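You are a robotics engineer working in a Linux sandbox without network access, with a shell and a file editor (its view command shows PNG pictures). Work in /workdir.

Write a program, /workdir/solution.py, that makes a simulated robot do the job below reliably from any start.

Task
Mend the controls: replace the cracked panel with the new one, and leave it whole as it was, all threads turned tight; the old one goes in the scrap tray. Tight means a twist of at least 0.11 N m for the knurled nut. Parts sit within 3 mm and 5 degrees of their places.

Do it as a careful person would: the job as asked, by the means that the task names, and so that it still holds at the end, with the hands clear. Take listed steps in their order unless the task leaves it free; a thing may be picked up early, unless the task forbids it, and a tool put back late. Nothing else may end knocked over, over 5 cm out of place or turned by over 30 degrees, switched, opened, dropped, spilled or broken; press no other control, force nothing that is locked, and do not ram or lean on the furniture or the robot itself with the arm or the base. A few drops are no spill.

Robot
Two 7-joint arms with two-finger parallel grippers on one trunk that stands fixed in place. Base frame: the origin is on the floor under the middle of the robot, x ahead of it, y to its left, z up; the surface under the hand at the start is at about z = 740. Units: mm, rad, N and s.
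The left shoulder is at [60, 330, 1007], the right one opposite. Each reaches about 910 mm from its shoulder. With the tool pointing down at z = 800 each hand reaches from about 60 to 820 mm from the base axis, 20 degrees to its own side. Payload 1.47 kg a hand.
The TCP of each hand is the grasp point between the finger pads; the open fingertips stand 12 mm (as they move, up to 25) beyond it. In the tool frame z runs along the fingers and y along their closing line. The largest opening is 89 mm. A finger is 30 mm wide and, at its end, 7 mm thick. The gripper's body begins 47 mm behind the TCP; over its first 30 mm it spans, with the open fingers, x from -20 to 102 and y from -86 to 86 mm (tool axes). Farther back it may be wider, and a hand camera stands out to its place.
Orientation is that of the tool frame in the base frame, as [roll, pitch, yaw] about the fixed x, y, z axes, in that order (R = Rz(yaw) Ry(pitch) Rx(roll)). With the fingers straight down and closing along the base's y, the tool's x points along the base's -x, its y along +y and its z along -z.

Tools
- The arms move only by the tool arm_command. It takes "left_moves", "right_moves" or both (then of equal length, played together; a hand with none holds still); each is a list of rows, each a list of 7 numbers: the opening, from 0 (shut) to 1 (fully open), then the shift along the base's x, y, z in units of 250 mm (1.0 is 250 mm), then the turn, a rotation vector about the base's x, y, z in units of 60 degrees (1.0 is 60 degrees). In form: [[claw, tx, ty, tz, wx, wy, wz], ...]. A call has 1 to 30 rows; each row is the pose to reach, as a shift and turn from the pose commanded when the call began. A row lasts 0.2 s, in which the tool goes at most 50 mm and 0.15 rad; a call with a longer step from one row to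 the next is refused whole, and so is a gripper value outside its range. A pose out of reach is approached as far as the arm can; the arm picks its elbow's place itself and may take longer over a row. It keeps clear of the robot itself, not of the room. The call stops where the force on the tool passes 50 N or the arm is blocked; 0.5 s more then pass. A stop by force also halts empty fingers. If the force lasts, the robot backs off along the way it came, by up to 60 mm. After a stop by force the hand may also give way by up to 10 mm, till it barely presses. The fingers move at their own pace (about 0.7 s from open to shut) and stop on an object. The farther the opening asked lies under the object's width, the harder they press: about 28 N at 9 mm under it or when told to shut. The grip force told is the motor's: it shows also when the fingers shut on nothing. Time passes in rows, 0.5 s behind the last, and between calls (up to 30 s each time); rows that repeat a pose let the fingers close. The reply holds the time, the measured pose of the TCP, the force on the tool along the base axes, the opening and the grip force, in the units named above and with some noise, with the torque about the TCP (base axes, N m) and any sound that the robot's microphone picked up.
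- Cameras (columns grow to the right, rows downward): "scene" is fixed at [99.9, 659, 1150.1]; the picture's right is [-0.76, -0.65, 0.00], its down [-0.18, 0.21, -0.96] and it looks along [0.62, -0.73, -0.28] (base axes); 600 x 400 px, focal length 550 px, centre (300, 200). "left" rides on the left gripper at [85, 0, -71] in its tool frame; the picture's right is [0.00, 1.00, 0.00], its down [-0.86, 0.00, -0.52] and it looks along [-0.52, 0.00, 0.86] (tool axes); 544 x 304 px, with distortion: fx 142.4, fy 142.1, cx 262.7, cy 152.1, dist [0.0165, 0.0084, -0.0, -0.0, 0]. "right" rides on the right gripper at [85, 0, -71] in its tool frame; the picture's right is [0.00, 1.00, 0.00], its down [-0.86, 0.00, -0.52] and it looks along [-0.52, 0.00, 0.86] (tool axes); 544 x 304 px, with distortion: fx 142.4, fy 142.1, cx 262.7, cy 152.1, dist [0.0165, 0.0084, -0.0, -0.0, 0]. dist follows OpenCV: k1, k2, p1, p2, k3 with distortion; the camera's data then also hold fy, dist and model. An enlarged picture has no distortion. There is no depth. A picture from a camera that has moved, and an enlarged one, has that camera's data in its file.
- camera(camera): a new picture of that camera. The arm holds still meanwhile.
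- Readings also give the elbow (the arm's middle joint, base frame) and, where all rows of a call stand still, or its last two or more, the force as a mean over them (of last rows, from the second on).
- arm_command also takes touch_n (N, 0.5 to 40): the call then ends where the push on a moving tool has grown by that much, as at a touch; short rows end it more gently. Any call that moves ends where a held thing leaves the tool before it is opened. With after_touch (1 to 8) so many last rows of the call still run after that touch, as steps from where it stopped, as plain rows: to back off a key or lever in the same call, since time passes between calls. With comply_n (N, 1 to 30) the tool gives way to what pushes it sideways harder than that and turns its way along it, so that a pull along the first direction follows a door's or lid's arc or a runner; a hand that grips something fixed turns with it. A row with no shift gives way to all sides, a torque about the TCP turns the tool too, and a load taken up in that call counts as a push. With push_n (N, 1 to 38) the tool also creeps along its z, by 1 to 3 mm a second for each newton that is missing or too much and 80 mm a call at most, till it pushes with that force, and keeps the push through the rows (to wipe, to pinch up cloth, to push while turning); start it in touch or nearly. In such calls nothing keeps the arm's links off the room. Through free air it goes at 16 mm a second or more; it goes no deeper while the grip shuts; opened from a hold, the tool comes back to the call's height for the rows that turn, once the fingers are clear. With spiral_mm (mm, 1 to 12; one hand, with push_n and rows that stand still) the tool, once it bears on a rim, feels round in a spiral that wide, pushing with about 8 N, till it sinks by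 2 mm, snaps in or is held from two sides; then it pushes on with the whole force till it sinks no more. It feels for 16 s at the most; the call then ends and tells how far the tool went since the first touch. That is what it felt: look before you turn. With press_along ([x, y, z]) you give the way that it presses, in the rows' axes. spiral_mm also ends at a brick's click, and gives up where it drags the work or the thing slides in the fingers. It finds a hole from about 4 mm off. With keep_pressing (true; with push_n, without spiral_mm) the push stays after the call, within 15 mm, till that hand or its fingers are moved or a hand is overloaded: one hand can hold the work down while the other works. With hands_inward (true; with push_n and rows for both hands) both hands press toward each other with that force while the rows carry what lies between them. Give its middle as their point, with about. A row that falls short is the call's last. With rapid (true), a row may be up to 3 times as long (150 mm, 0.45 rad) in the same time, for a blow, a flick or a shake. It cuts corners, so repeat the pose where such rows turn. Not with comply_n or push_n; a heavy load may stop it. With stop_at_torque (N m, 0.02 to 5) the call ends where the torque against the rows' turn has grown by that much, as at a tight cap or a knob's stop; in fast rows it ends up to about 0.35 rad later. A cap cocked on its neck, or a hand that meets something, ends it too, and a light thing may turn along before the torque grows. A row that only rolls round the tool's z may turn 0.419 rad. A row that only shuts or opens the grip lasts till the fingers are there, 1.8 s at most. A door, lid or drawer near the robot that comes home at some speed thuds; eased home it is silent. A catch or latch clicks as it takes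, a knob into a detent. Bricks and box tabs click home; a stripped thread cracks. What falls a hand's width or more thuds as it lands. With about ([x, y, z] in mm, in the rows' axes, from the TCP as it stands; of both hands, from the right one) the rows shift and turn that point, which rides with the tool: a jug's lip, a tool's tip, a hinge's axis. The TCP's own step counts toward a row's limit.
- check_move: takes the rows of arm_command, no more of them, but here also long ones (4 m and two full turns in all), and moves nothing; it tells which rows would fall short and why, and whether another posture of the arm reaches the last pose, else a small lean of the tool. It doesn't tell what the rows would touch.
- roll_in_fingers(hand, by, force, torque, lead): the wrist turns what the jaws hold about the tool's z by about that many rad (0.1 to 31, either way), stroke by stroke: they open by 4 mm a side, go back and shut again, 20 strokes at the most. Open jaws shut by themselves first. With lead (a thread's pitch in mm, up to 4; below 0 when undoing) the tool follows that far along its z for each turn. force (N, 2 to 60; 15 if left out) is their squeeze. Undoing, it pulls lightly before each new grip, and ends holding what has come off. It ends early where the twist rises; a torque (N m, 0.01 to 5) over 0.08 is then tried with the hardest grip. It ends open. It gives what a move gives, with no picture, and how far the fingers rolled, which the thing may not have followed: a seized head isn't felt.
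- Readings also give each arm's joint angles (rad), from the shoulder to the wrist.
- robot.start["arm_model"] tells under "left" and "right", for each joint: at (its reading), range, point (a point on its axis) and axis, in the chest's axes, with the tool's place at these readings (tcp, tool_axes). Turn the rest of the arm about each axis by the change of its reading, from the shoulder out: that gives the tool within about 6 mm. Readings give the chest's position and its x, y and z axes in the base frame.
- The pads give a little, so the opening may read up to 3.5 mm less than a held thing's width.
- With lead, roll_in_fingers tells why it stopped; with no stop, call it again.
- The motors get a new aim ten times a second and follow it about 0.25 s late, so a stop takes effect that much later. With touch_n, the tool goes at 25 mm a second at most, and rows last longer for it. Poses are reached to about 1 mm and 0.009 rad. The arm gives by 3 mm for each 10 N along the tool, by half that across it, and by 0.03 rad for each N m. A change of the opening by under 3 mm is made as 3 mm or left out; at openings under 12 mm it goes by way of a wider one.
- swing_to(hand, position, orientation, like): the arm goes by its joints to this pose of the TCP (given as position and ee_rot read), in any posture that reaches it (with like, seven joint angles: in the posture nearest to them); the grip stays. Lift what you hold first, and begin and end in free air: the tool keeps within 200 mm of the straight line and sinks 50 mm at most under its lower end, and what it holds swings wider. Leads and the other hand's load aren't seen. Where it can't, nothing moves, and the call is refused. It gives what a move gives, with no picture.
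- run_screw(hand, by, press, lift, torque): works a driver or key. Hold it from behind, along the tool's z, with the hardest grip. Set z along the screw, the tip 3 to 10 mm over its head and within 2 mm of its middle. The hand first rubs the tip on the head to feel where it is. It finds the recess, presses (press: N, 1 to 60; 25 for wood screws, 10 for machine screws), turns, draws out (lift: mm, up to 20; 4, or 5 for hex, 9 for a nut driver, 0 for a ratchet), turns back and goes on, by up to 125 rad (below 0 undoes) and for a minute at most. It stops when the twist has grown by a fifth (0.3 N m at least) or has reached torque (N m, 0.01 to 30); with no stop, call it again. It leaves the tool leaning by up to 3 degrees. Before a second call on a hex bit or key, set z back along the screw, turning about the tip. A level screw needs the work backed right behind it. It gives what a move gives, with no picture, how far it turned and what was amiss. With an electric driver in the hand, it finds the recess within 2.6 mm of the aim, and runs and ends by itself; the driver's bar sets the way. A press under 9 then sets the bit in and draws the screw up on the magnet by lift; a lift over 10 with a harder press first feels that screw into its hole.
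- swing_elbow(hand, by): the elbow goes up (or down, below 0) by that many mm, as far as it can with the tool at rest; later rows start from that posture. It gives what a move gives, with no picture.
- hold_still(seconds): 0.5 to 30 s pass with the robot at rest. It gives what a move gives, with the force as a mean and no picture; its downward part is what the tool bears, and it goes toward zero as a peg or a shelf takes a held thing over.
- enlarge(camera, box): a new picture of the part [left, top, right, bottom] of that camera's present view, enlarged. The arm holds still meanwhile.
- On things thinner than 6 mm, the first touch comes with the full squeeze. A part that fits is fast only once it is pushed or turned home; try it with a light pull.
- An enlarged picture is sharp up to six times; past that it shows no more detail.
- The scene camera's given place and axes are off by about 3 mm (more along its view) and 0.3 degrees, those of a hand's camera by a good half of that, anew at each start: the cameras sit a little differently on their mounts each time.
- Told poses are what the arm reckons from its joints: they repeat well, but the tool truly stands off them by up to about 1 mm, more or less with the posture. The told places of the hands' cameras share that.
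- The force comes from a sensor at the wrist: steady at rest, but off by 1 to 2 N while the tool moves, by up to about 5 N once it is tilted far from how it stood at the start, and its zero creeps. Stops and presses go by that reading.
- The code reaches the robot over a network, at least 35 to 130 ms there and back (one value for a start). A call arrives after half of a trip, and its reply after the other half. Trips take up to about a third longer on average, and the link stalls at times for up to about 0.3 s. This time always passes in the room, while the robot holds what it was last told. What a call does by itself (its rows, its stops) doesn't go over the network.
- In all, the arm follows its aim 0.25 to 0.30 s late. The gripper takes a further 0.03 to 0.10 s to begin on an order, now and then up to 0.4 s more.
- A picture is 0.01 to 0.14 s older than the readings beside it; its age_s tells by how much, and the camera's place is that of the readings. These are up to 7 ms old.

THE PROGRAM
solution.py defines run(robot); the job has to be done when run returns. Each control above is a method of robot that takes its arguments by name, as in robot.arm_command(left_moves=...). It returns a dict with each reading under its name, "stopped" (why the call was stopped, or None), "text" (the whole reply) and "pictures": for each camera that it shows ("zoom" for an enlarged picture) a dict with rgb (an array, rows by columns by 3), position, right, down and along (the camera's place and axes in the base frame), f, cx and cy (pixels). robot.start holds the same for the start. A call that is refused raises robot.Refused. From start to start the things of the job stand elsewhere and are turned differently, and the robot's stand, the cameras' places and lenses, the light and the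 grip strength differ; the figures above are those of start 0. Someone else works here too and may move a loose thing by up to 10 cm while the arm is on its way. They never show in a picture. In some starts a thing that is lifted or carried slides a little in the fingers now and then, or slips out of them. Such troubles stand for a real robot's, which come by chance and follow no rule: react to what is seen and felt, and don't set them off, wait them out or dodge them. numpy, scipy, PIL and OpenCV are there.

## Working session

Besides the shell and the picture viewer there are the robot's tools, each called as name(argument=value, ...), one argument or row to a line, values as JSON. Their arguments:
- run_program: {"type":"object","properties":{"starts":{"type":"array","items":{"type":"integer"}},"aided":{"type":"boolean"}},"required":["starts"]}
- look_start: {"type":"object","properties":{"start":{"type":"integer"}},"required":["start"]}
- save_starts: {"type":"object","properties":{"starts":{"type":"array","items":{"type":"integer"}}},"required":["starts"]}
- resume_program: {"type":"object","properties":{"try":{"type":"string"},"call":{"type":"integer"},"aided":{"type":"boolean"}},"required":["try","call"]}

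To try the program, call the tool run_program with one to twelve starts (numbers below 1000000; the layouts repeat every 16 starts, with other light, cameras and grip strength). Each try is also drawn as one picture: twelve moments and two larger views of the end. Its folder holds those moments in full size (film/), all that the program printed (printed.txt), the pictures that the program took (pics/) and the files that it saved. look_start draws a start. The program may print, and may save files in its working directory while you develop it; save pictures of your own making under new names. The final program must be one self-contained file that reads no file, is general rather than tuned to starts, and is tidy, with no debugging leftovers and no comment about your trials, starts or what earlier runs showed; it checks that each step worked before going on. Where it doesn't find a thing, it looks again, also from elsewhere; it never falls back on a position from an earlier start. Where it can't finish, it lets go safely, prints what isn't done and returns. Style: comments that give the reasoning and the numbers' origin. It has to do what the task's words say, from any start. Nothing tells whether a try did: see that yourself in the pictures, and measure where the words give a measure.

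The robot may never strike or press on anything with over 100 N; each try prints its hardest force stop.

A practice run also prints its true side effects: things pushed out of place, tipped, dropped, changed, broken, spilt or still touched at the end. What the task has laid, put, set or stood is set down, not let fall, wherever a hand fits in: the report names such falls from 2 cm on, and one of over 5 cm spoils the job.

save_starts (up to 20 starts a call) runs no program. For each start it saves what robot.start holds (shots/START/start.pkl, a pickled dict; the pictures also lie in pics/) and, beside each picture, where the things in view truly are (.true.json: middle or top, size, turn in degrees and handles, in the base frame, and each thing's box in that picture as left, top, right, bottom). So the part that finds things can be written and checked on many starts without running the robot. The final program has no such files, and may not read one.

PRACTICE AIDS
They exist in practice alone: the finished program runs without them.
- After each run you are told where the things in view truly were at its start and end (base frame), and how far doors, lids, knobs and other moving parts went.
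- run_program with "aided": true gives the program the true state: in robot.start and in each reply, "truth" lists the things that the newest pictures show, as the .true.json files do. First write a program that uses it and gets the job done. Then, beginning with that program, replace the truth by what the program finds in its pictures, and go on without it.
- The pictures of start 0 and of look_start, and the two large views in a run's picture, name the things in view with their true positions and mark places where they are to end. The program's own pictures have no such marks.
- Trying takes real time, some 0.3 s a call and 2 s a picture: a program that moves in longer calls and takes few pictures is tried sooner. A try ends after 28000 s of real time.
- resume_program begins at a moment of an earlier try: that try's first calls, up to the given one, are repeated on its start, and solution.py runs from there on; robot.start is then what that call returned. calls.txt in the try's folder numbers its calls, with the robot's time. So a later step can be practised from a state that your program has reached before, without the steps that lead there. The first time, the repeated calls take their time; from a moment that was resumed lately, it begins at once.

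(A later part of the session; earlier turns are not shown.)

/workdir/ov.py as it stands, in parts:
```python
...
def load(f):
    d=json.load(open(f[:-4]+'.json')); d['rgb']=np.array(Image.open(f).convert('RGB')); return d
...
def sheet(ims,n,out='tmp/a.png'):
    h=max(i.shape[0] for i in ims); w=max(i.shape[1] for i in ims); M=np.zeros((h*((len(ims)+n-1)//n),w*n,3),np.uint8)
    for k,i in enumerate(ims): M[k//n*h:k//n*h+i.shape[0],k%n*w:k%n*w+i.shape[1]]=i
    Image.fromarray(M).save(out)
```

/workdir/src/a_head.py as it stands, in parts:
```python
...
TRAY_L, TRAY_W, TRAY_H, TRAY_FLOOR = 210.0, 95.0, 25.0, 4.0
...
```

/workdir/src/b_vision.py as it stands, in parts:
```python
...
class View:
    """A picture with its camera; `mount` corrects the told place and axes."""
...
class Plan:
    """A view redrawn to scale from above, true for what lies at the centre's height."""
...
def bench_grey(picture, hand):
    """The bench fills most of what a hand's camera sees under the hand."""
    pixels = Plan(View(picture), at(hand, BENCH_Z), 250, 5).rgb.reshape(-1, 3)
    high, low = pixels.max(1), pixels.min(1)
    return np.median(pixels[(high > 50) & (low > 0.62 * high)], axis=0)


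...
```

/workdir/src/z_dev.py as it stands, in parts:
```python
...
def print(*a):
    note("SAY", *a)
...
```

View /workdir/tmp/a.png

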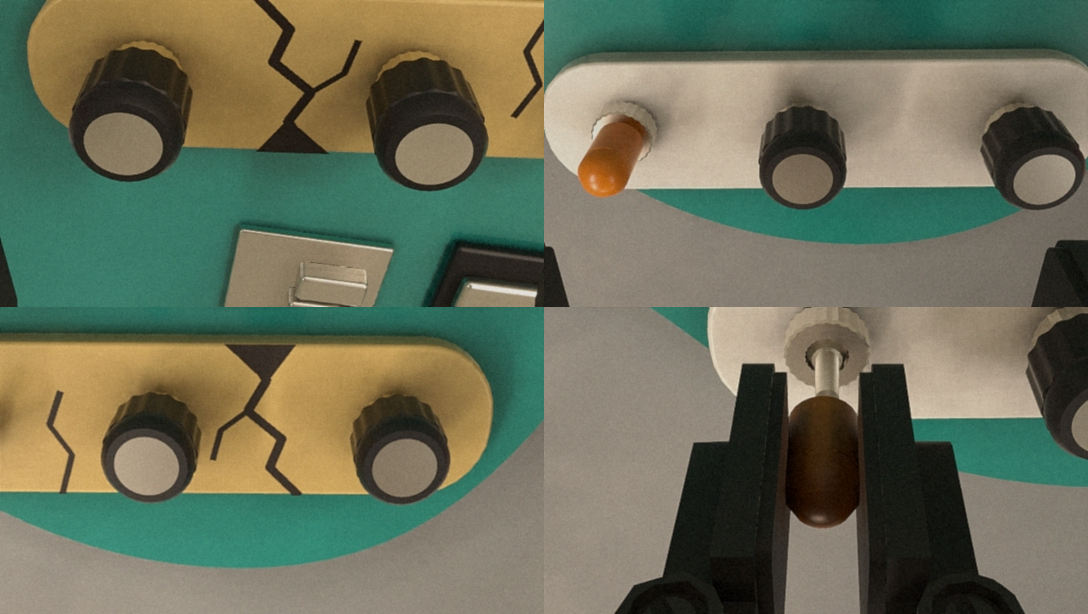

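run_program(
  starts=[1012,1013,1014,1015,1016,1017,1018,1019,1020,1021,1022,1023],
)

```text
start 1012: the program ran to its end; ended at 1958 s after 469 calls; force stops 0; side effects: none; picture: runs/031_start1012/film.png
truly, at the start (base frame, mm): new panel middle [604.0, -27.0, 754.0], turned -13.0 degrees; knurled nut middle [621.0, 200.0, 791.0], turned -90.0 degrees; switch tip middle [621.0, 200.0, 806.0], turned -90.0 degrees; knurled nut middle [628.0, 151.0, 791.0], turned -90.0 degrees; black knob middle [628.0, 151.0, 805.0], turned -90.0 degrees; knurled nut middle [637.0, 92.0, 791.0], turned -90.0 degrees; black knob middle [637.0, 92.0, 805.0], turned -90.0 degrees; cracked panel middle [629.0, 145.0, 784.0], turned -82.0 degrees; scrap tray top [693.0, -135.0, 744.0], turned -90.0 degrees; panel rest middle [604.0, -27.0, 745.0], turned -13.0 degrees; scrap tray middle [693.0, -135.0, 752.0], turned -90.0 degrees
truly, at the end (base frame, mm): new panel middle [628.0, 147.0, 784.0], turned -81.0 degrees; knurled nut middle [621.0, 202.0, 791.0], turned -121.0 degrees; switch tip middle [621.0, 202.0, 806.0], turned -92.0 degrees; knurled nut middle [627.0, 153.0, 791.0], turned -120.0 degrees; black knob middle [627.0, 153.0, 805.0], turned -96.0 degrees; knurled nut middle [635.0, 93.0, 791.0], turned -121.0 degrees; black knob middle [635.0, 93.0, 805.0], turned -94.0 degrees; cracked panel middle [694.0, -137.0, 748.0], turned 179.0 degrees; scrap tray top [693.0, -135.0, 744.0], turned -90.0 degrees; gold pole piece middle [619.0, 552.0, 759.0], turned -90.0 degrees; silver pole piece middle [619.0, 588.0, 759.0], turned -90.0 degrees
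Once more, as the jaws did not get the switch tip.
The new panel is on, its nuts are tight, the caps are home and the old panel is in the tray.

start 1013: the program ran to its end; ended at 1921 s after 457 calls; force stops 0; side effects: none; picture: runs/031_start1013/film.png
truly, at the start (base frame, mm): new panel middle [720.0, -21.0, 754.0], turned -11.0 degrees; knurled nut middle [621.0, 201.0, 791.0], turned -90.0 degrees; switch tip middle [621.0, 201.0, 806.0], turned -90.0 degrees; black knob middle [628.0, 151.0, 805.0], turned -90.0 degrees; knurled nut middle [636.0, 92.0, 791.0], turned -90.0 degrees; black knob middle [636.0, 92.0, 805.0], turned -90.0 degrees; cracked panel middle [629.0, 145.0, 784.0], turned -82.0 degrees; scrap tray top [693.0, -135.0, 744.0], turned -90.0 degrees; guitar body middle [722.0, 232.0, 774.0], turned -90.0 degrees; gold pole piece middle [619.0, 552.0, 759.0], turned -90.0 degrees; gold pole piece middle [655.0, 552.0, 759.0], turned -90.0 degrees; silver pole piece middle [619.0, 588.0, 759.0], turned -90.0 degrees; silver pole piece middle [655.0, 588.0, 759.0], turned -90.0 degrees; pole holder middle [673.0, 570.0, 747.0], turned 0.0 degrees
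truly, at the end (base frame, mm): new panel middle [628.0, 142.0, 784.0], turned -81.0 degrees; knurled nut middle [620.0, 197.0, 791.0], turned -120.0 degrees; switch tip middle [620.0, 197.0, 806.0], turned -95.0 degrees; knurled nut middle [627.0, 148.0, 791.0], turned -177.0 degrees; black knob middle [627.0, 148.0, 805.0], turned -103.0 degrees; knurled nut middle [636.0, 89.0, 791.0], turned -119.0 degrees; black knob middle [636.0, 89.0, 805.0], turned -103.0 degrees; cracked panel middle [694.0, -136.0, 748.0], turned 180.0 degrees; scrap tray top [693.0, -135.0, 744.0], turned -90.0 degrees; gold pole piece middle [619.0, 552.0, 759.0], turned -90.0 degrees; silver pole piece middle [619.0, 588.0, 759.0], turned -90.0 degrees
The new panel is on, its nuts are tight, the caps are home and the old panel is in the tray.

start 1014: the program ran to its end; ended at 1890 s after 434 calls; force stops 0; side effects: none; picture: runs/031_start1014/film.png
truly, at the start (base frame, mm): new panel middle [487.0, 31.0, 754.0], turned 12.0 degrees; knurled nut middle [521.0, 250.0, 791.0], turned -90.0 degrees; switch tip middle [521.0, 250.0, 806.0], turned -90.0 degrees; knurled nut middle [528.0, 201.0, 791.0], turned -90.0 degrees; black knob middle [528.0, 201.0, 805.0], turned -90.0 degrees; knurled nut middle [537.0, 142.0, 791.0], turned -90.0 degrees; black knob middle [537.0, 142.0, 805.0], turned -90.0 degrees; cracked panel middle [529.0, 195.0, 784.0], turned -82.0 degrees; scrap tray top [593.0, -85.0, 744.0], turned -90.0 degrees; panel rest middle [487.0, 31.0, 745.0], turned 12.0 degrees; scrap tray middle [593.0, -85.0, 752.0], turned -90.0 degrees; guitar body middle [622.0, 281.0, 774.0], turned -90.0 degrees
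truly, at the end (base frame, mm): new panel middle [523.0, 198.0, 784.0], turned -83.0 degrees; knurled nut middle [516.0, 254.0, 791.0], turned 58.0 degrees; switch tip middle [517.0, 254.0, 806.0], turned -102.0 degrees; knurled nut middle [523.0, 204.0, 791.0], turned 59.0 degrees; black knob middle [523.0, 204.0, 805.0], turned -103.0 degrees; knurled nut middle [530.0, 145.0, 791.0], turned -120.0 degrees; black knob middle [530.0, 145.0, 805.0], turned -101.0 degrees; cracked panel middle [611.0, -86.0, 748.0], turned -180.0 degrees; scrap tray top [593.0, -85.0, 744.0], turned -90.0 degrees; gold pole piece middle [519.0, 602.0, 759.0], turned -90.0 degrees; silver pole piece middle [519.0, 638.0, 759.0], turned -90.0 degrees; gold pole piece middle [555.0, 602.0, 759.0], turned -90.0 degrees; silver pole piece middle [555.0, 638.0, 759.0], turned -90.0 degrees; gold pole piece middle [591.0, 602.0, 759.0], turned -90.0 degrees; pole holder middle [573.0, 620.0, 747.0], turned 0.0 degrees; silver pole piece middle [591.0, 638.0, 759.0], turned -90.0 degrees
The new panel is on, its nuts are tight, the caps are home and the old panel is in the tray.

start 1015: the program ran to its end; ended at 1908 s after 446 calls; force stops 0; side effects: none; picture: runs/031_start1015/film.png
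truly, at the start (base frame, mm): new panel middle [644.0, -91.0, 754.0], turned 2.0 degrees; knurled nut middle [571.0, 151.0, 791.0], turned -90.0 degrees; switch tip middle [571.0, 151.0, 806.0], turned -90.0 degrees; black knob middle [578.0, 101.0, 805.0], turned -90.0 degrees; knurled nut middle [586.0, 42.0, 791.0], turned -90.0 degrees; black knob middle [586.0, 42.0, 805.0], turned -90.0 degrees; cracked panel middle [579.0, 95.0, 784.0], turned -82.0 degrees; scrap tray top [643.0, -185.0, 744.0], turned -90.0 degrees; guitar body middle [672.0, 182.0, 774.0], turned -90.0 degrees; scrap tray middle [643.0, -185.0, 752.0], turned -90.0 degrees; panel rest middle [644.0, -91.0, 745.0], turned 2.0 degrees; gold pole piece middle [569.0, 502.0, 759.0], turned -90.0 degrees
truly, at the end (base frame, mm): new panel middle [575.0, 102.0, 784.0], turned -83.0 degrees; knurled nut middle [569.0, 158.0, 791.0], turned -118.0 degrees; switch tip middle [569.0, 158.0, 806.0], turned -91.0 degrees; knurled nut middle [575.0, 108.0, 791.0], turned -120.0 degrees; black knob middle [575.0, 108.0, 805.0], turned -91.0 degrees; knurled nut middle [583.0, 48.0, 791.0], turned -121.0 degrees; black knob middle [583.0, 48.0, 805.0], turned -91.0 degrees; cracked panel middle [641.0, -184.0, 748.0], turned 180.0 degrees; scrap tray top [643.0, -185.0, 744.0], turned -90.0 degrees; gold pole piece middle [569.0, 502.0, 759.0], turned -90.0 degrees; silver pole piece middle [569.0, 538.0, 759.0], turned -90.0 degrees; gold pole piece middle [605.0, 502.0, 759.0], turned -90.0 degrees; pole holder middle [623.0, 520.0, 747.0], turned 0.0 degrees
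Once more, as the cracked panel slipped out of the fingers.
The new panel is on, its nuts are tight, the caps are home and the old panel is in the tray.

start 1016: the program ran to its end; ended at 1976 s after 486 calls; force stops 0; side effects: none; picture: runs/031_start1016/film.png
truly, at the start (base frame, mm): new panel middle [655.0, -119.0, 754.0], turned 6.0 degrees; knurled nut middle [571.0, 101.0, 791.0], turned -90.0 degrees; switch tip middle [571.0, 101.0, 806.0], turned -90.0 degrees; knurled nut middle [578.0, 51.0, 791.0], turned -90.0 degrees; black knob middle [578.0, 51.0, 805.0], turned -90.0 degrees; knurled nut middle [587.0, -8.0, 791.0], turned -90.0 degrees; black knob middle [587.0, -8.0, 805.0], turned -90.0 degrees; cracked panel middle [579.0, 45.0, 784.0], turned -82.0 degrees; scrap tray top [643.0, -235.0, 744.0], turned -90.0 degrees; scrap tray middle [643.0, -235.0, 752.0], turned -90.0 degrees; guitar body middle [672.0, 132.0, 774.0], turned -90.0 degrees; gold pole piece middle [569.0, 452.0, 759.0], turned -90.0 degrees; gold pole piece middle [605.0, 452.0, 759.0], turned -90.0 degrees; silver pole piece middle [569.0, 488.0, 759.0], turned -90.0 degrees; gold pole piece middle [641.0, 452.0, 759.0], turned -90.0 degrees; silver pole piece middle [605.0, 488.0, 759.0], turned -90.0 degrees
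truly, at the end (base frame, mm): new panel middle [576.0, 43.0, 784.0], turned -82.0 degrees; knurled nut middle [569.0, 99.0, 791.0], turned -122.0 degrees; switch tip middle [569.0, 99.0, 806.0], turned -91.0 degrees; knurled nut middle [576.0, 50.0, 791.0], turned -120.0 degrees; black knob middle [576.0, 50.0, 805.0], turned -79.0 degrees; knurled nut middle [585.0, -10.0, 791.0], turned -119.0 degrees; black knob middle [585.0, -10.0, 805.0], turned -91.0 degrees; cracked panel middle [644.0, -236.0, 748.0], turned 180.0 degrees; scrap tray top [643.0, -235.0, 744.0], turned -90.0 degrees; silver pole piece middle [569.0, 488.0, 759.0], turned -90.0 degrees; gold pole piece middle [569.0, 452.0, 759.0], turned -90.0 degrees; silver pole piece middle [605.0, 488.0, 759.0], turned -90.0 degrees; gold pole piece middle [605.0, 452.0, 759.0], turned -90.0 degrees; pole holder middle [623.0, 470.0, 747.0], turned 0.0 degrees; silver pole piece middle [641.0, 488.0, 759.0], turned -90.0 degrees; gold pole piece middle [641.0, 452.0, 759.0], turned -90.0 degrees
Once more, as the jaws did not get the knob.
The new panel is on, its nuts are tight, the caps are home and the old panel is in the tray.

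start 1017: the program ran to its end; ended at 1959 s after 481 calls; force stops 0; side effects: none; picture: runs/031_start1017/film.png
truly, at the start (base frame, mm): new panel middle [696.0, -80.0, 754.0], turned 13.0 degrees; knurled nut middle [571.0, 151.0, 791.0], turned -90.0 degrees; switch tip middle [571.0, 151.0, 806.0], turned -90.0 degrees; knurled nut middle [578.0, 101.0, 791.0], turned -90.0 degrees; black knob middle [578.0, 101.0, 805.0], turned -90.0 degrees; knurled nut middle [586.0, 42.0, 791.0], turned -90.0 degrees; black knob middle [586.0, 42.0, 805.0], turned -90.0 degrees; cracked panel middle [579.0, 95.0, 784.0], turned -82.0 degrees; scrap tray top [643.0, -185.0, 744.0], turned -90.0 degrees; guitar body middle [672.0, 182.0, 774.0], turned -90.0 degrees; scrap tray middle [643.0, -185.0, 752.0], turned -90.0 degrees; panel rest middle [696.0, -80.0, 745.0], turned 13.0 degrees; gold pole piece middle [569.0, 502.0, 759.0], turned -90.0 degrees; gold pole piece middle [605.0, 502.0, 759.0], turned -90.0 degrees
truly, at the end (base frame, mm): new panel middle [580.0, 93.0, 784.0], turned -81.0 degrees; knurled nut middle [572.0, 148.0, 791.0], turned -121.0 degrees; switch tip middle [572.0, 148.0, 806.0], turned -96.0 degrees; knurled nut middle [580.0, 98.0, 791.0], turned -119.0 degrees; black knob middle [580.0, 98.0, 805.0], turned -103.0 degrees; knurled nut middle [589.0, 39.0, 791.0], turned -119.0 degrees; black knob middle [589.0, 39.0, 805.0], turned -78.0 degrees; cracked panel middle [645.0, -186.0, 748.0], turned -180.0 degrees; scrap tray top [643.0, -185.0, 744.0], turned -90.0 degrees; gold pole piece middle [569.0, 502.0, 759.0], turned -90.0 degrees; silver pole piece middle [569.0, 538.0, 759.0], turned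 -90.0 degrees; gold pole piece middle [605.0, 502.0, 759.0], turned -90.0 degrees; silver pole piece middle [605.0, 538.0, 759.0], turned -90.0 degrees; pole holder middle [623.0, 520.0, 747.0], turned 0.0 degrees; gold pole piece middle [641.0, 502.0, 759.0], turned -90.0 degrees
Once more, as the jaws did not get the knob.
The new panel is on, its nuts are tight, the caps are home and the old panel is in the tray.

start 1018: the program ran to its end; ended at 1894 s after 471 calls; force stops 0; side effects: none; picture: runs/031_start1018/film.png
truly, at the start (base frame, mm): new panel middle [605.0, -66.0, 754.0], turned 0.0 degrees; knurled nut middle [521.0, 150.0, 791.0], turned -90.0 degrees; switch tip middle [521.0, 150.0, 806.0], turned -90.0 degrees; knurled nut middle [528.0, 101.0, 791.0], turned -90.0 degrees; black knob middle [528.0, 101.0, 805.0], turned -90.0 degrees; knurled nut middle [537.0, 42.0, 791.0], turned -90.0 degrees; black knob middle [537.0, 42.0, 805.0], turned -90.0 degrees; cracked panel middle [529.0, 95.0, 784.0], turned -82.0 degrees; scrap tray top [593.0, -185.0, 744.0], turned -90.0 degrees; scrap tray middle [593.0, -185.0, 752.0], turned -90.0 degrees; panel rest middle [605.0, -66.0, 745.0], turned 0.0 degrees; guitar body middle [622.0, 181.0, 774.0], turned -90.0 degrees; gold pole piece middle [519.0, 502.0, 759.0], turned -90.0 degrees
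truly, at the end (base frame, mm): new panel middle [527.0, 97.0, 784.0], turned -82.0 degrees; knurled nut middle [520.0, 152.0, 791.0], turned -122.0 degrees; switch tip middle [520.0, 152.0, 806.0], turned -94.0 degrees; knurled nut middle [526.0, 102.0, 791.0], turned -121.0 degrees; black knob middle [526.0, 102.0, 805.0], turned -104.0 degrees; knurled nut middle [534.0, 43.0, 791.0], turned -121.0 degrees; black knob middle [534.0, 43.0, 805.0], turned -103.0 degrees; cracked panel middle [604.0, -186.0, 748.0], turned -180.0 degrees; scrap tray top [593.0, -185.0, 744.0], turned -90.0 degrees; pole holder middle [573.0, 520.0, 747.0], turned 0.0 degrees; gold pole piece middle [627.0, 502.0, 759.0], turned -90.0 degrees
The new panel is on, its nuts are tight, the caps are home and the old panel is in the tray.

start 1019: the program ran to its end; ended at 1900 s after 441 calls; force stops 0; side effects: none; picture: runs/031_start1019/film.png
truly, at the start (base frame, mm): new panel middle [677.0, -82.0, 754.0], turned 0.0 degrees; knurled nut middle [571.0, 151.0, 791.0], turned -90.0 degrees; switch tip middle [571.0, 151.0, 806.0], turned -90.0 degrees; knurled nut middle [578.0, 101.0, 791.0], turned -90.0 degrees; black knob middle [578.0, 101.0, 805.0], turned -90.0 degrees; knurled nut middle [586.0, 42.0, 791.0], turned -90.0 degrees; black knob middle [586.0, 42.0, 805.0], turned -90.0 degrees; cracked panel middle [579.0, 95.0, 784.0], turned -82.0 degrees; scrap tray top [643.0, -185.0, 744.0], turned -90.0 degrees; scrap tray middle [643.0, -185.0, 752.0], turned -90.0 degrees; panel rest middle [677.0, -82.0, 745.0], turned 0.0 degrees; guitar body middle [672.0, 182.0, 774.0], turned -90.0 degrees; gold pole piece middle [569.0,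 502.0, 759.0], turned -90.0 degrees
truly, at the end (base frame, mm): new panel middle [580.0, 93.0, 784.0], turned -81.0 degrees; knurled nut middle [571.0, 148.0, 791.0], turned -121.0 degrees; switch tip middle [571.0, 148.0, 806.0], turned -93.0 degrees; knurled nut middle [578.0, 99.0, 791.0], turned -120.0 degrees; black knob middle [578.0, 99.0, 805.0], turned -103.0 degrees; knurled nut middle [587.0, 40.0, 791.0], turned -120.0 degrees; black knob middle [587.0, 40.0, 805.0], turned -102.0 degrees; cracked panel middle [644.0, -185.0, 748.0], turned -180.0 degrees; scrap tray top [643.0, -185.0, 744.0], turned -90.0 degrees; pole holder middle [623.0, 520.0, 747.0], turned 0.0 degrees
The new panel is on, its nuts are tight, the caps are home and the old panel is in the tray.

start 1020: the program ran to its end; ended at 1930 s after 471 calls; force stops 0; side effects: none; picture: runs/031_start1020/film.png
truly, at the start (base frame, mm): new panel middle [628.0, -125.0, 754.0], turned -13.0 degrees; knurled nut middle [571.0, 101.0, 791.0], turned -90.0 degrees; switch tip middle [571.0, 101.0, 806.0], turned -90.0 degrees; knurled nut middle [578.0, 51.0, 791.0], turned -90.0 degrees; black knob middle [578.0, 51.0, 805.0], turned -90.0 degrees; knurled nut middle [587.0, -8.0, 791.0], turned -90.0 degrees; black knob middle [587.0, -8.0, 805.0], turned -90.0 degrees; cracked panel middle [579.0, 45.0, 784.0], turned -82.0 degrees; scrap tray top [643.0, -235.0, 744.0], turned -90.0 degrees; scrap tray middle [643.0, -235.0, 752.0], turned -90.0 degrees; guitar body middle [672.0, 132.0, 774.0], turned -90.0 degrees; gold pole piece middle [569.0, 452.0, 759.0], turned -90.0 degrees
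truly, at the end (base frame, mm): new panel middle [575.0, 51.0, 784.0], turned -83.0 degrees; knurled nut middle [569.0, 106.0, 791.0], turned -123.0 degrees; switch tip middle [569.0, 106.0, 806.0], turned -91.0 degrees; knurled nut middle [575.0, 56.0, 791.0], turned -120.0 degrees; black knob middle [575.0, 56.0, 805.0], turned -91.0 degrees; knurled nut middle [582.0, -3.0, 791.0], turned -120.0 degrees; black knob middle [582.0, -3.0, 805.0], turned -91.0 degrees; cracked panel middle [643.0, -235.0, 748.0], turned 180.0 degrees; scrap tray top [643.0, -235.0, 744.0], turned -90.0 degrees; pole holder middle [623.0, 470.0, 747.0], turned 0.0 degrees
The new panel is on, its nuts are tight, the caps are home and the old panel is in the tray.

start 1021: the program ran to its end; ended at 1977 s after 486 calls; force stops 0; side effects: none; picture: runs/031_start1021/film.png
truly, at the start (base frame, mm): new panel middle [692.0, -25.0, 754.0], turned -11.0 degrees; knurled nut middle [621.0, 200.0, 791.0], turned -90.0 degrees; switch tip middle [621.0, 200.0, 806.0], turned -90.0 degrees; knurled nut middle [628.0, 151.0, 791.0], turned -90.0 degrees; black knob middle [628.0, 151.0, 805.0], turned -90.0 degrees; knurled nut middle [637.0, 92.0, 791.0], turned -90.0 degrees; black knob middle [637.0, 92.0, 805.0], turned -90.0 degrees; cracked panel middle [629.0, 145.0, 784.0], turned -82.0 degrees; scrap tray top [693.0, -135.0, 744.0], turned -90.0 degrees; scrap tray middle [693.0, -135.0, 752.0], turned -90.0 degrees; panel rest middle [692.0, -25.0, 745.0], turned -11.0 degrees
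truly, at the end (base frame, mm): new panel middle [631.0, 141.0, 784.0], turned -80.0 degrees; knurled nut middle [622.0, 196.0, 791.0], turned -120.0 degrees; switch tip middle [622.0, 196.0, 806.0], turned -93.0 degrees; knurled nut middle [630.0, 147.0, 791.0], turned -119.0 degrees; black knob middle [630.0, 147.0, 805.0], turned -98.0 degrees; knurled nut middle [639.0, 88.0, 791.0], turned -119.0 degrees; black knob middle [639.0, 88.0, 805.0], turned -102.0 degrees; cracked panel middle [696.0, -137.0, 748.0], turned 180.0 degrees; scrap tray top [693.0, -135.0, 744.0], turned -90.0 degrees; gold pole piece middle [619.0, 552.0, 759.0], turned -90.0 degrees; silver pole piece middle [619.0, 588.0, 759.0], turned -90.0 degrees
Once more, as the new panel has shifted in the fingers.
The new panel is on, its nuts are tight, the caps are home and the old panel is in the tray.

start 1022: the program ran to its end; ended at 1888 s after 467 calls; force stops 0; side effects: none; picture: runs/031_start1022/film.png
truly, at the start (base frame, mm): new panel middle [551.0, -67.0, 754.0], turned -7.0 degrees; knurled nut middle [521.0, 150.0, 791.0], turned -90.0 degrees; switch tip middle [521.0, 150.0, 806.0], turned -90.0 degrees; black knob middle [528.0, 101.0, 805.0], turned -90.0 degrees; knurled nut middle [537.0, 42.0, 791.0], turned -90.0 degrees; black knob middle [537.0, 42.0, 805.0], turned -90.0 degrees; cracked panel middle [529.0, 95.0, 784.0], turned -82.0 degrees; scrap tray top [593.0, -185.0, 744.0], turned -90.0 degrees; panel rest middle [551.0, -67.0, 745.0], turned -7.0 degrees; guitar body middle [622.0, 181.0, 774.0], turned -90.0 degrees; scrap tray middle [593.0, -185.0, 752.0], turned -90.0 degrees; gold pole piece middle [519.0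, 502.0, 759.0], turned -90.0 degrees; gold pole piece middle [555.0, 502.0, 759.0], turned -90.0 degrees; gold pole piece middle [591.0, 502.0, 759.0], turned -90.0 degrees; silver pole piece middle [519.0, 538.0, 759.0], turned -90.0 degrees; pole holder middle [573.0, 520.0, 747.0], turned 0.0 degrees
truly, at the end (base frame, mm): new panel middle [525.0, 101.0, 784.0], turned -83.0 degrees; knurled nut middle [519.0, 157.0, 791.0], turned -122.0 degrees; switch tip middle [519.0, 157.0, 806.0], turned -94.0 degrees; knurled nut middle [525.0, 107.0, 791.0], turned -121.0 degrees; black knob middle [525.0, 107.0, 805.0], turned -105.0 degrees; knurled nut middle [532.0, 48.0, 791.0], turned -120.0 degrees; black knob middle [532.0, 48.0, 805.0], turned -105.0 degrees; cracked panel middle [604.0, -185.0, 748.0], turned -180.0 degrees; scrap tray top [593.0, -185.0, 744.0], turned -90.0 degrees; gold pole piece middle [519.0, 502.0, 759.0], turned -90.0 degrees; silver pole piece middle [519.0, 538.0, 759.0], turned -90.0 degrees; gold pole piece middle [555.0, 502.0, 759.0], turned -90.0 degrees; silver pole piece middle [555.0, 538.0, 759.0], turned -90.0 degrees; pole holder middle [573.0, 520.0, 747.0], turned 0.0 degrees; gold pole piece middle [591.0, 502.0, 759.0], turned -90.0 degrees; silver pole piece middle [591.0, 538.0, 759.0], turned -90.0 degrees
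The new panel is on, its nuts are tight, the caps are home and the old panel is in the tray.

start 1023: the program ran to its end; ended at 1886 s after 452 calls; force stops 0; side effects: none; picture: runs/031_start1023/film.png
truly, at the start (base frame, mm): new panel middle [524.0, -140.0, 754.0], turned 5.0 degrees; knurled nut middle [521.0, 101.0, 791.0], turned -90.0 degrees; switch tip middle [521.0, 101.0, 806.0], turned -90.0 degrees; knurled nut middle [528.0, 51.0, 791.0], turned -90.0 degrees; black knob middle [528.0, 51.0, 805.0], turned -90.0 degrees; knurled nut middle [537.0, -8.0, 791.0], turned -90.0 degrees; black knob middle [537.0, -8.0, 805.0], turned -90.0 degrees; cracked panel middle [529.0, 45.0, 784.0], turned -82.0 degrees; scrap tray top [593.0, -235.0, 744.0], turned -90.0 degrees; scrap tray middle [593.0, -235.0, 752.0], turned -90.0 degrees; panel rest middle [524.0, -140.0, 745.0], turned 5.0 degrees; guitar body middle [622.0, 132.0, 774.0], turned -90.0 degrees; gold pole piece middle [519.0, 452.0, 759.0], turned -90.0 degrees; gold pole piece middle [555.0, 452.0, 759.0], turned -90.0 degrees; gold pole piece middle [591.0, 452.0, 759.0], turned -90.0 degrees
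truly, at the end (base frame, mm): new panel middle [530.0, 40.0, 784.0], turned -80.0 degrees; knurled nut middle [521.0, 96.0, 791.0], turned -121.0 degrees; switch tip middle [521.0, 96.0, 806.0], turned -93.0 degrees; knurled nut middle [529.0, 46.0, 791.0], turned -118.0 degrees; black knob middle [529.0, 46.0, 805.0], turned -102.0 degrees; knurled nut middle [538.0, -13.0, 791.0], turned -120.0 degrees; black knob middle [538.0, -13.0, 805.0], turned -102.0 degrees; cracked panel middle [594.0, -236.0, 748.0], turned -179.0 degrees; scrap tray top [593.0, -235.0, 744.0], turned -90.0 degrees; pole holder middle [573.0, 470.0, 747.0], turned 0.0 degrees
The new panel is on, its nuts are tight, the caps are home and the old panel is in the tray.
```

```bash
cd /workdir; cmp solution.py old/solution_028.py && cmp solution.py runs/031_start1023/solution.py && echo same; for d in runs/028_* runs/031_*; do echo "$(basename $d): $(grep -v '^The new panel is on' $d/printed.txt | tr '\n' ' ')"; done; cat ov.py; grep -n "camera\|enlarge" runs/031_start1014/calls.txt | sed -n 8,40p | tr '\n' ';'; ls runs/031_start1014/pics/*.png | xargs -n1 basename | tr '\n' ' '
```

```text
same
028_start1000: Once more, as the jaws did not get the nut. 
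028_start1001: 
028_start1002: 
028_start1003: Once more, as the nut slipped out of the fingers. 
028_start1004: Once more, as the jaws did not get the knob. 
028_start1005: Once more, as the jaws did not get the nut. 
028_start1006: 
028_start1007: 
028_start1008: 
028_start1009: Once more, as the jaws did not get the nut. 
028_start1010: Once more, as the jaws did not get the nut. 
028_start1011: Once more, as the jaws did not get the knob. 
031_start1012: Once more, as the jaws did not get the switch tip. 
031_start1013: 
031_start1014: 
031_start1015: Once more, as the cracked panel slipped out of the fingers. 
031_start1016: Once more, as the jaws did not get the knob. 
031_start1017: Once more, as the jaws did not get the knob. 
031_start1018: 
031_start1019: 
031_start1020: 
031_start1021: Once more, as the new panel has shifted in the fingers. 
031_start1022: 
031_start1023: 
import json,glob,pickle,sys
from PIL import Image
exec(''.join(open(f).read() for f in ['src/a_head.py','src/b_vision.py','src/bb_outline.py']))
np.set_printoptions(precision=2,suppress=True,linewidth=200)
def load(f):
    d=json.load(open(f[:-4]+'.json')); d['rgb']=np.array(Image.open(f).convert('RGB')); return d
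class Run:
    def __init__(s,name):
        s.name=name; d=pickle.load(open(f'runs/{name}/log.pkl','rb')); s.log=d['log']; s.snaps=d['snaps']
        s.state=pickle.loads(list(s.snaps.values())[-1][1])
        s.calls=[e for e in s.log if e.get('call') in('camera','enlarge')]
        fs=[f for f in sorted(glob.glob(f'runs/{name}/pics/*.png'),key=lambda f:int(f.split('/')[-1].split('_')[0])) if not f.split('/')[-1].startswith('000')]
        s.files={e['n']:f for e,f in zip(s.calls,fs)}; s.side={e['n']:e['side'] for e in s.calls}
    def view(s,n,mount=None):
        a=s.state[1 if s.side[n]!='right' else 2]
        return View(load(s.files[n]),a['mount'] if mount is None else mount,a['grey'])
    def notes(s,tag): return [e for e in s.log if e.get('note')==tag]
    def truth(s,n): return [e for e in s.log if e.get('call') and e['n']==n][0]['reply'].get('truth',[])
_match=match; DRAW=[]
def match(view,outline,guess,slides,hinge=np.zeros(3),coarse=False):
    f=_match(view,outline,guess,slides,hinge,coarse); p,an,sc,_=f; DRAW.append((view,view.project(placed(outline,p,hinge/(np.linalg.norm(hinge)+1e-9)*an)[:,:3]))); return f
KINDS={k.name:k for k in (KNOB,TIP,NUT)}
def pose(R,n,side='left'):
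    r=[e for e in R.log if e.get('call') and e['n']<=n and side+'_position' in e['reply']][-1]['reply']
    return np.array(r[side+'_position']),Rotation.from_euler('xyz',r[side+'_ee_rot']).as_matrix()
def nearest(R,n,name,p):
    T=[t for t in R.truth(n) if name in t['name'] and 'centre' in t]
    return min(T,key=lambda t:np.linalg.norm(t['centre']-p)) if T else None
def draw(view,scale=2):
    im=cv2.resize(view.picture['rgb'],None,fx=scale,fy=scale,interpolation=cv2.INTER_CUBIC)
    for v,uv in DRAW:
        if v is view:
            for u in uv: cv2.circle(im,tuple(int(round(x)) for x in (u+.5)*scale-.5),1,(255,0,255),-1)
    return im
def sheet(ims,n,out='tmp/a.png'):
    h=max(i.shape[0] for i in ims); w=max(i.shape[1] for i in ims); M=np.zeros((h*((len(ims)+n-1)//n),w*n,3),np.uint8)
    for k,i in enumerate(ims): M[k//n*h:k//n*h+i.shape[0],k%n*w:k%n*w+i.shape[1]]=i
    Image.fromarray(M).save(out)
25:25 51.7 s enlarge;27:27 55.5 s camera;30:30 63.0 s camera;32:32 65.2 s enlarge;34:34 67.5 s camera;36:36 69.6 s enlarge;38:38 71.8 s enlarge;40:40 73.9 s enlarge;43:43 81.8 s enlarge;57:57 107.0 s enlarge;59:59 109.2 s enlarge;72:72 132.5 s enlarge;74:74 134.7 s enlarge;87:87 158.0 s enlarge;89:89 160.4 s enlarge;107:107 392.2 s enlarge;109:109 394.7 s enlarge;131:131 650.1 s enlarge;133:133 652.5 s enlarge;156:156 896.1 s enlarge;160:160 905.3 s camera;162:162 907.0 s enlarge;165:165 914.5 s enlarge;184:184 964.9 s camera;186:186 967.3 s enlarge;188:188 969.4 s enlarge;190:190 971.5 s enlarge;193:193 979.5 s enlarge;197:197 988.8 s camera;199:199 991.1 s enlarge;201:201 993.2 s enlarge;203:203 995.3 s enlarge;216:216 1025.6 s enlarge;000_left.png 000_right.png 000_scene.png 005_left.png 008_left.png 021_zoom.png 023_zoom.png 026_zoom.png 028_zoom.png 031_zoom.png 033_zoom.png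 036_left.png 040_left.png 042_zoom.png 045_left.png 047_zoom.png 049_zoom.png 052_zoom.png 056_zoom.png 074_zoom.png 076_zoom.png 093_zoom.png 095_zoom.png 111_zoom.png 113_zoom.png 136_zoom.png 138_zoom.png 165_zoom.png 167_zoom.png 195_zoom.png 199_left.png 201_zoom.png 204_zoom.png 224_left.png 226_zoom.png 228_zoom.png 230_zoom.png 233_zoom.png 238_left.png 240_zoom.png 242_zoom.png 244_zoom.png 257_zoom.png 271_zoom.png 273_zoom.png 283_zoom.png 304_zoom.png 306_zoom.png 308_zoom.png 323_zoom.png 346_zoom.png 348_zoom.png 350_zoom.png 360_zoom.png 393_zoom.png 395_zoom.png 397_zoom.png 407_zoom.png 427_zoom.png 429_zoom.png 440_zoom.png 456_zoom.png 458_zoom.png 467_zoom.png 484_zoom.png 
```

View /workdir/runs/031_start1014/film.png

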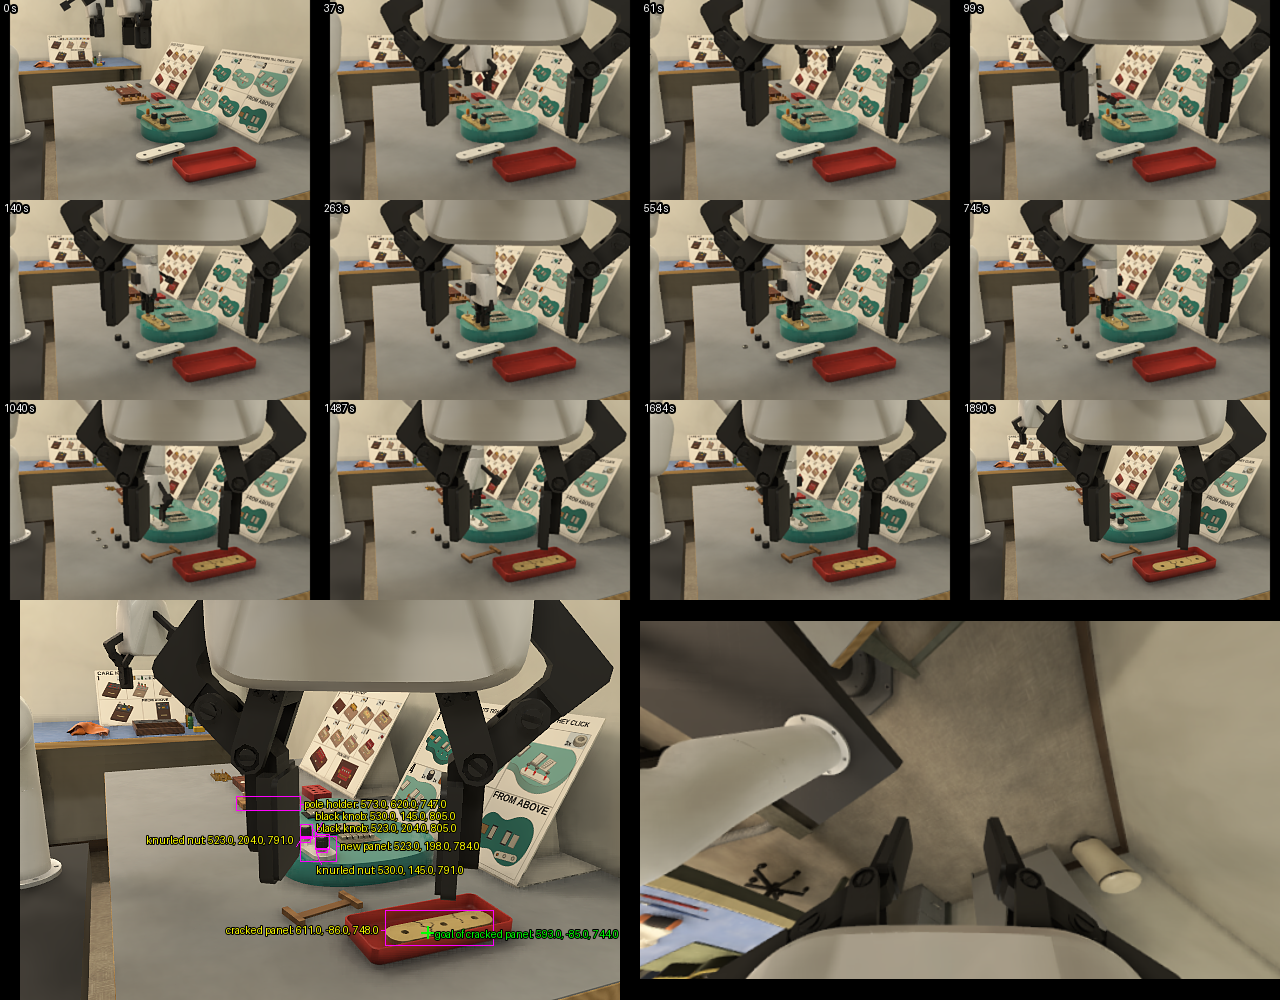

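```bash
cd /workdir && cat > t_tray.py <<'EOF'
from ov import *
import re
ims=[]
TR={1014:(593,-85),1006:(593,-185),1002:(593,-185),1011:(643,-135),1018:(593,-185),1022:(593,-185),1000:(643,-235),1023:(593,-235)}
for st,tr in TR.items():
    d=glob.glob(f'runs/0[23][81]_start{st}')[0]
    fs=sorted(glob.glob(d+'/pics/*.png'),key=lambda f:int(f.split('/')[-1].split('_')[0]))
    first=load(d+'/pics/000_left.png'); grey=bench_grey(first,np.array(first['position'])+[85,0,0])
    lefts=[i for i,f in enumerate(fs) if f.endswith('left.png') and int(f.split('/')[-1][:3])>100]
    f=fs[lefts[0]+1]; v=View(load(f),grey=grey)
    c=np.array([*tr,762.]); p=Plan(v,c,160,1.0)
    bars=p.bars(p.red,12,TRAY_L,TRAY_W,45)
    print(st,f,[( (b.middle-c)[:2].round(1),round(b.length),round(b.misfit)) for b in bars], v.eye.round())
    if len(ims)<12:
        ims+= [v.picture['rgb'], np.clip(p.rgb*128,0,255).astype(np.uint8), np.dstack([p.red*255]*3).astype(np.uint8)]
sheet(ims,3)
EOF
timeout 200 python t_tray.py
```

```text
1014 runs/031_start1014/pics/201_zoom.png [(array([17.,  3.]), 176, 34)] [503. -85. 976.]
1006 runs/028_start1006/pics/230_zoom.png [(array([13.,  0.]), 184, 26)] [ 500. -175.  976.]
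1002 runs/028_start1002/pics/216_zoom.png [(array([10. ,  2.5]), 186, 24)] [ 498. -171.  977.]
1011 runs/028_start1011/pics/203_zoom.png [(array([13.,  1.]), 190, 20)] [ 542. -126.  976.]
1018 runs/031_start1018/pics/217_zoom.png [(array([11.,  0.]), 190, 20)] [ 495. -175.  978.]
1022 runs/031_start1022/pics/224_zoom.png [(array([11.,  3.]), 188, 22)] [ 496. -173.  977.]
1000 runs/028_start1000/pics/211_zoom.png [(array([-0.5,  1. ]), 213, 3)] [ 495. -179.  976.]
1023 runs/031_start1023/pics/218_zoom.png [(array([ 0.5, -1. ]), 209, 1)] [ 469. -196.  977.]
```

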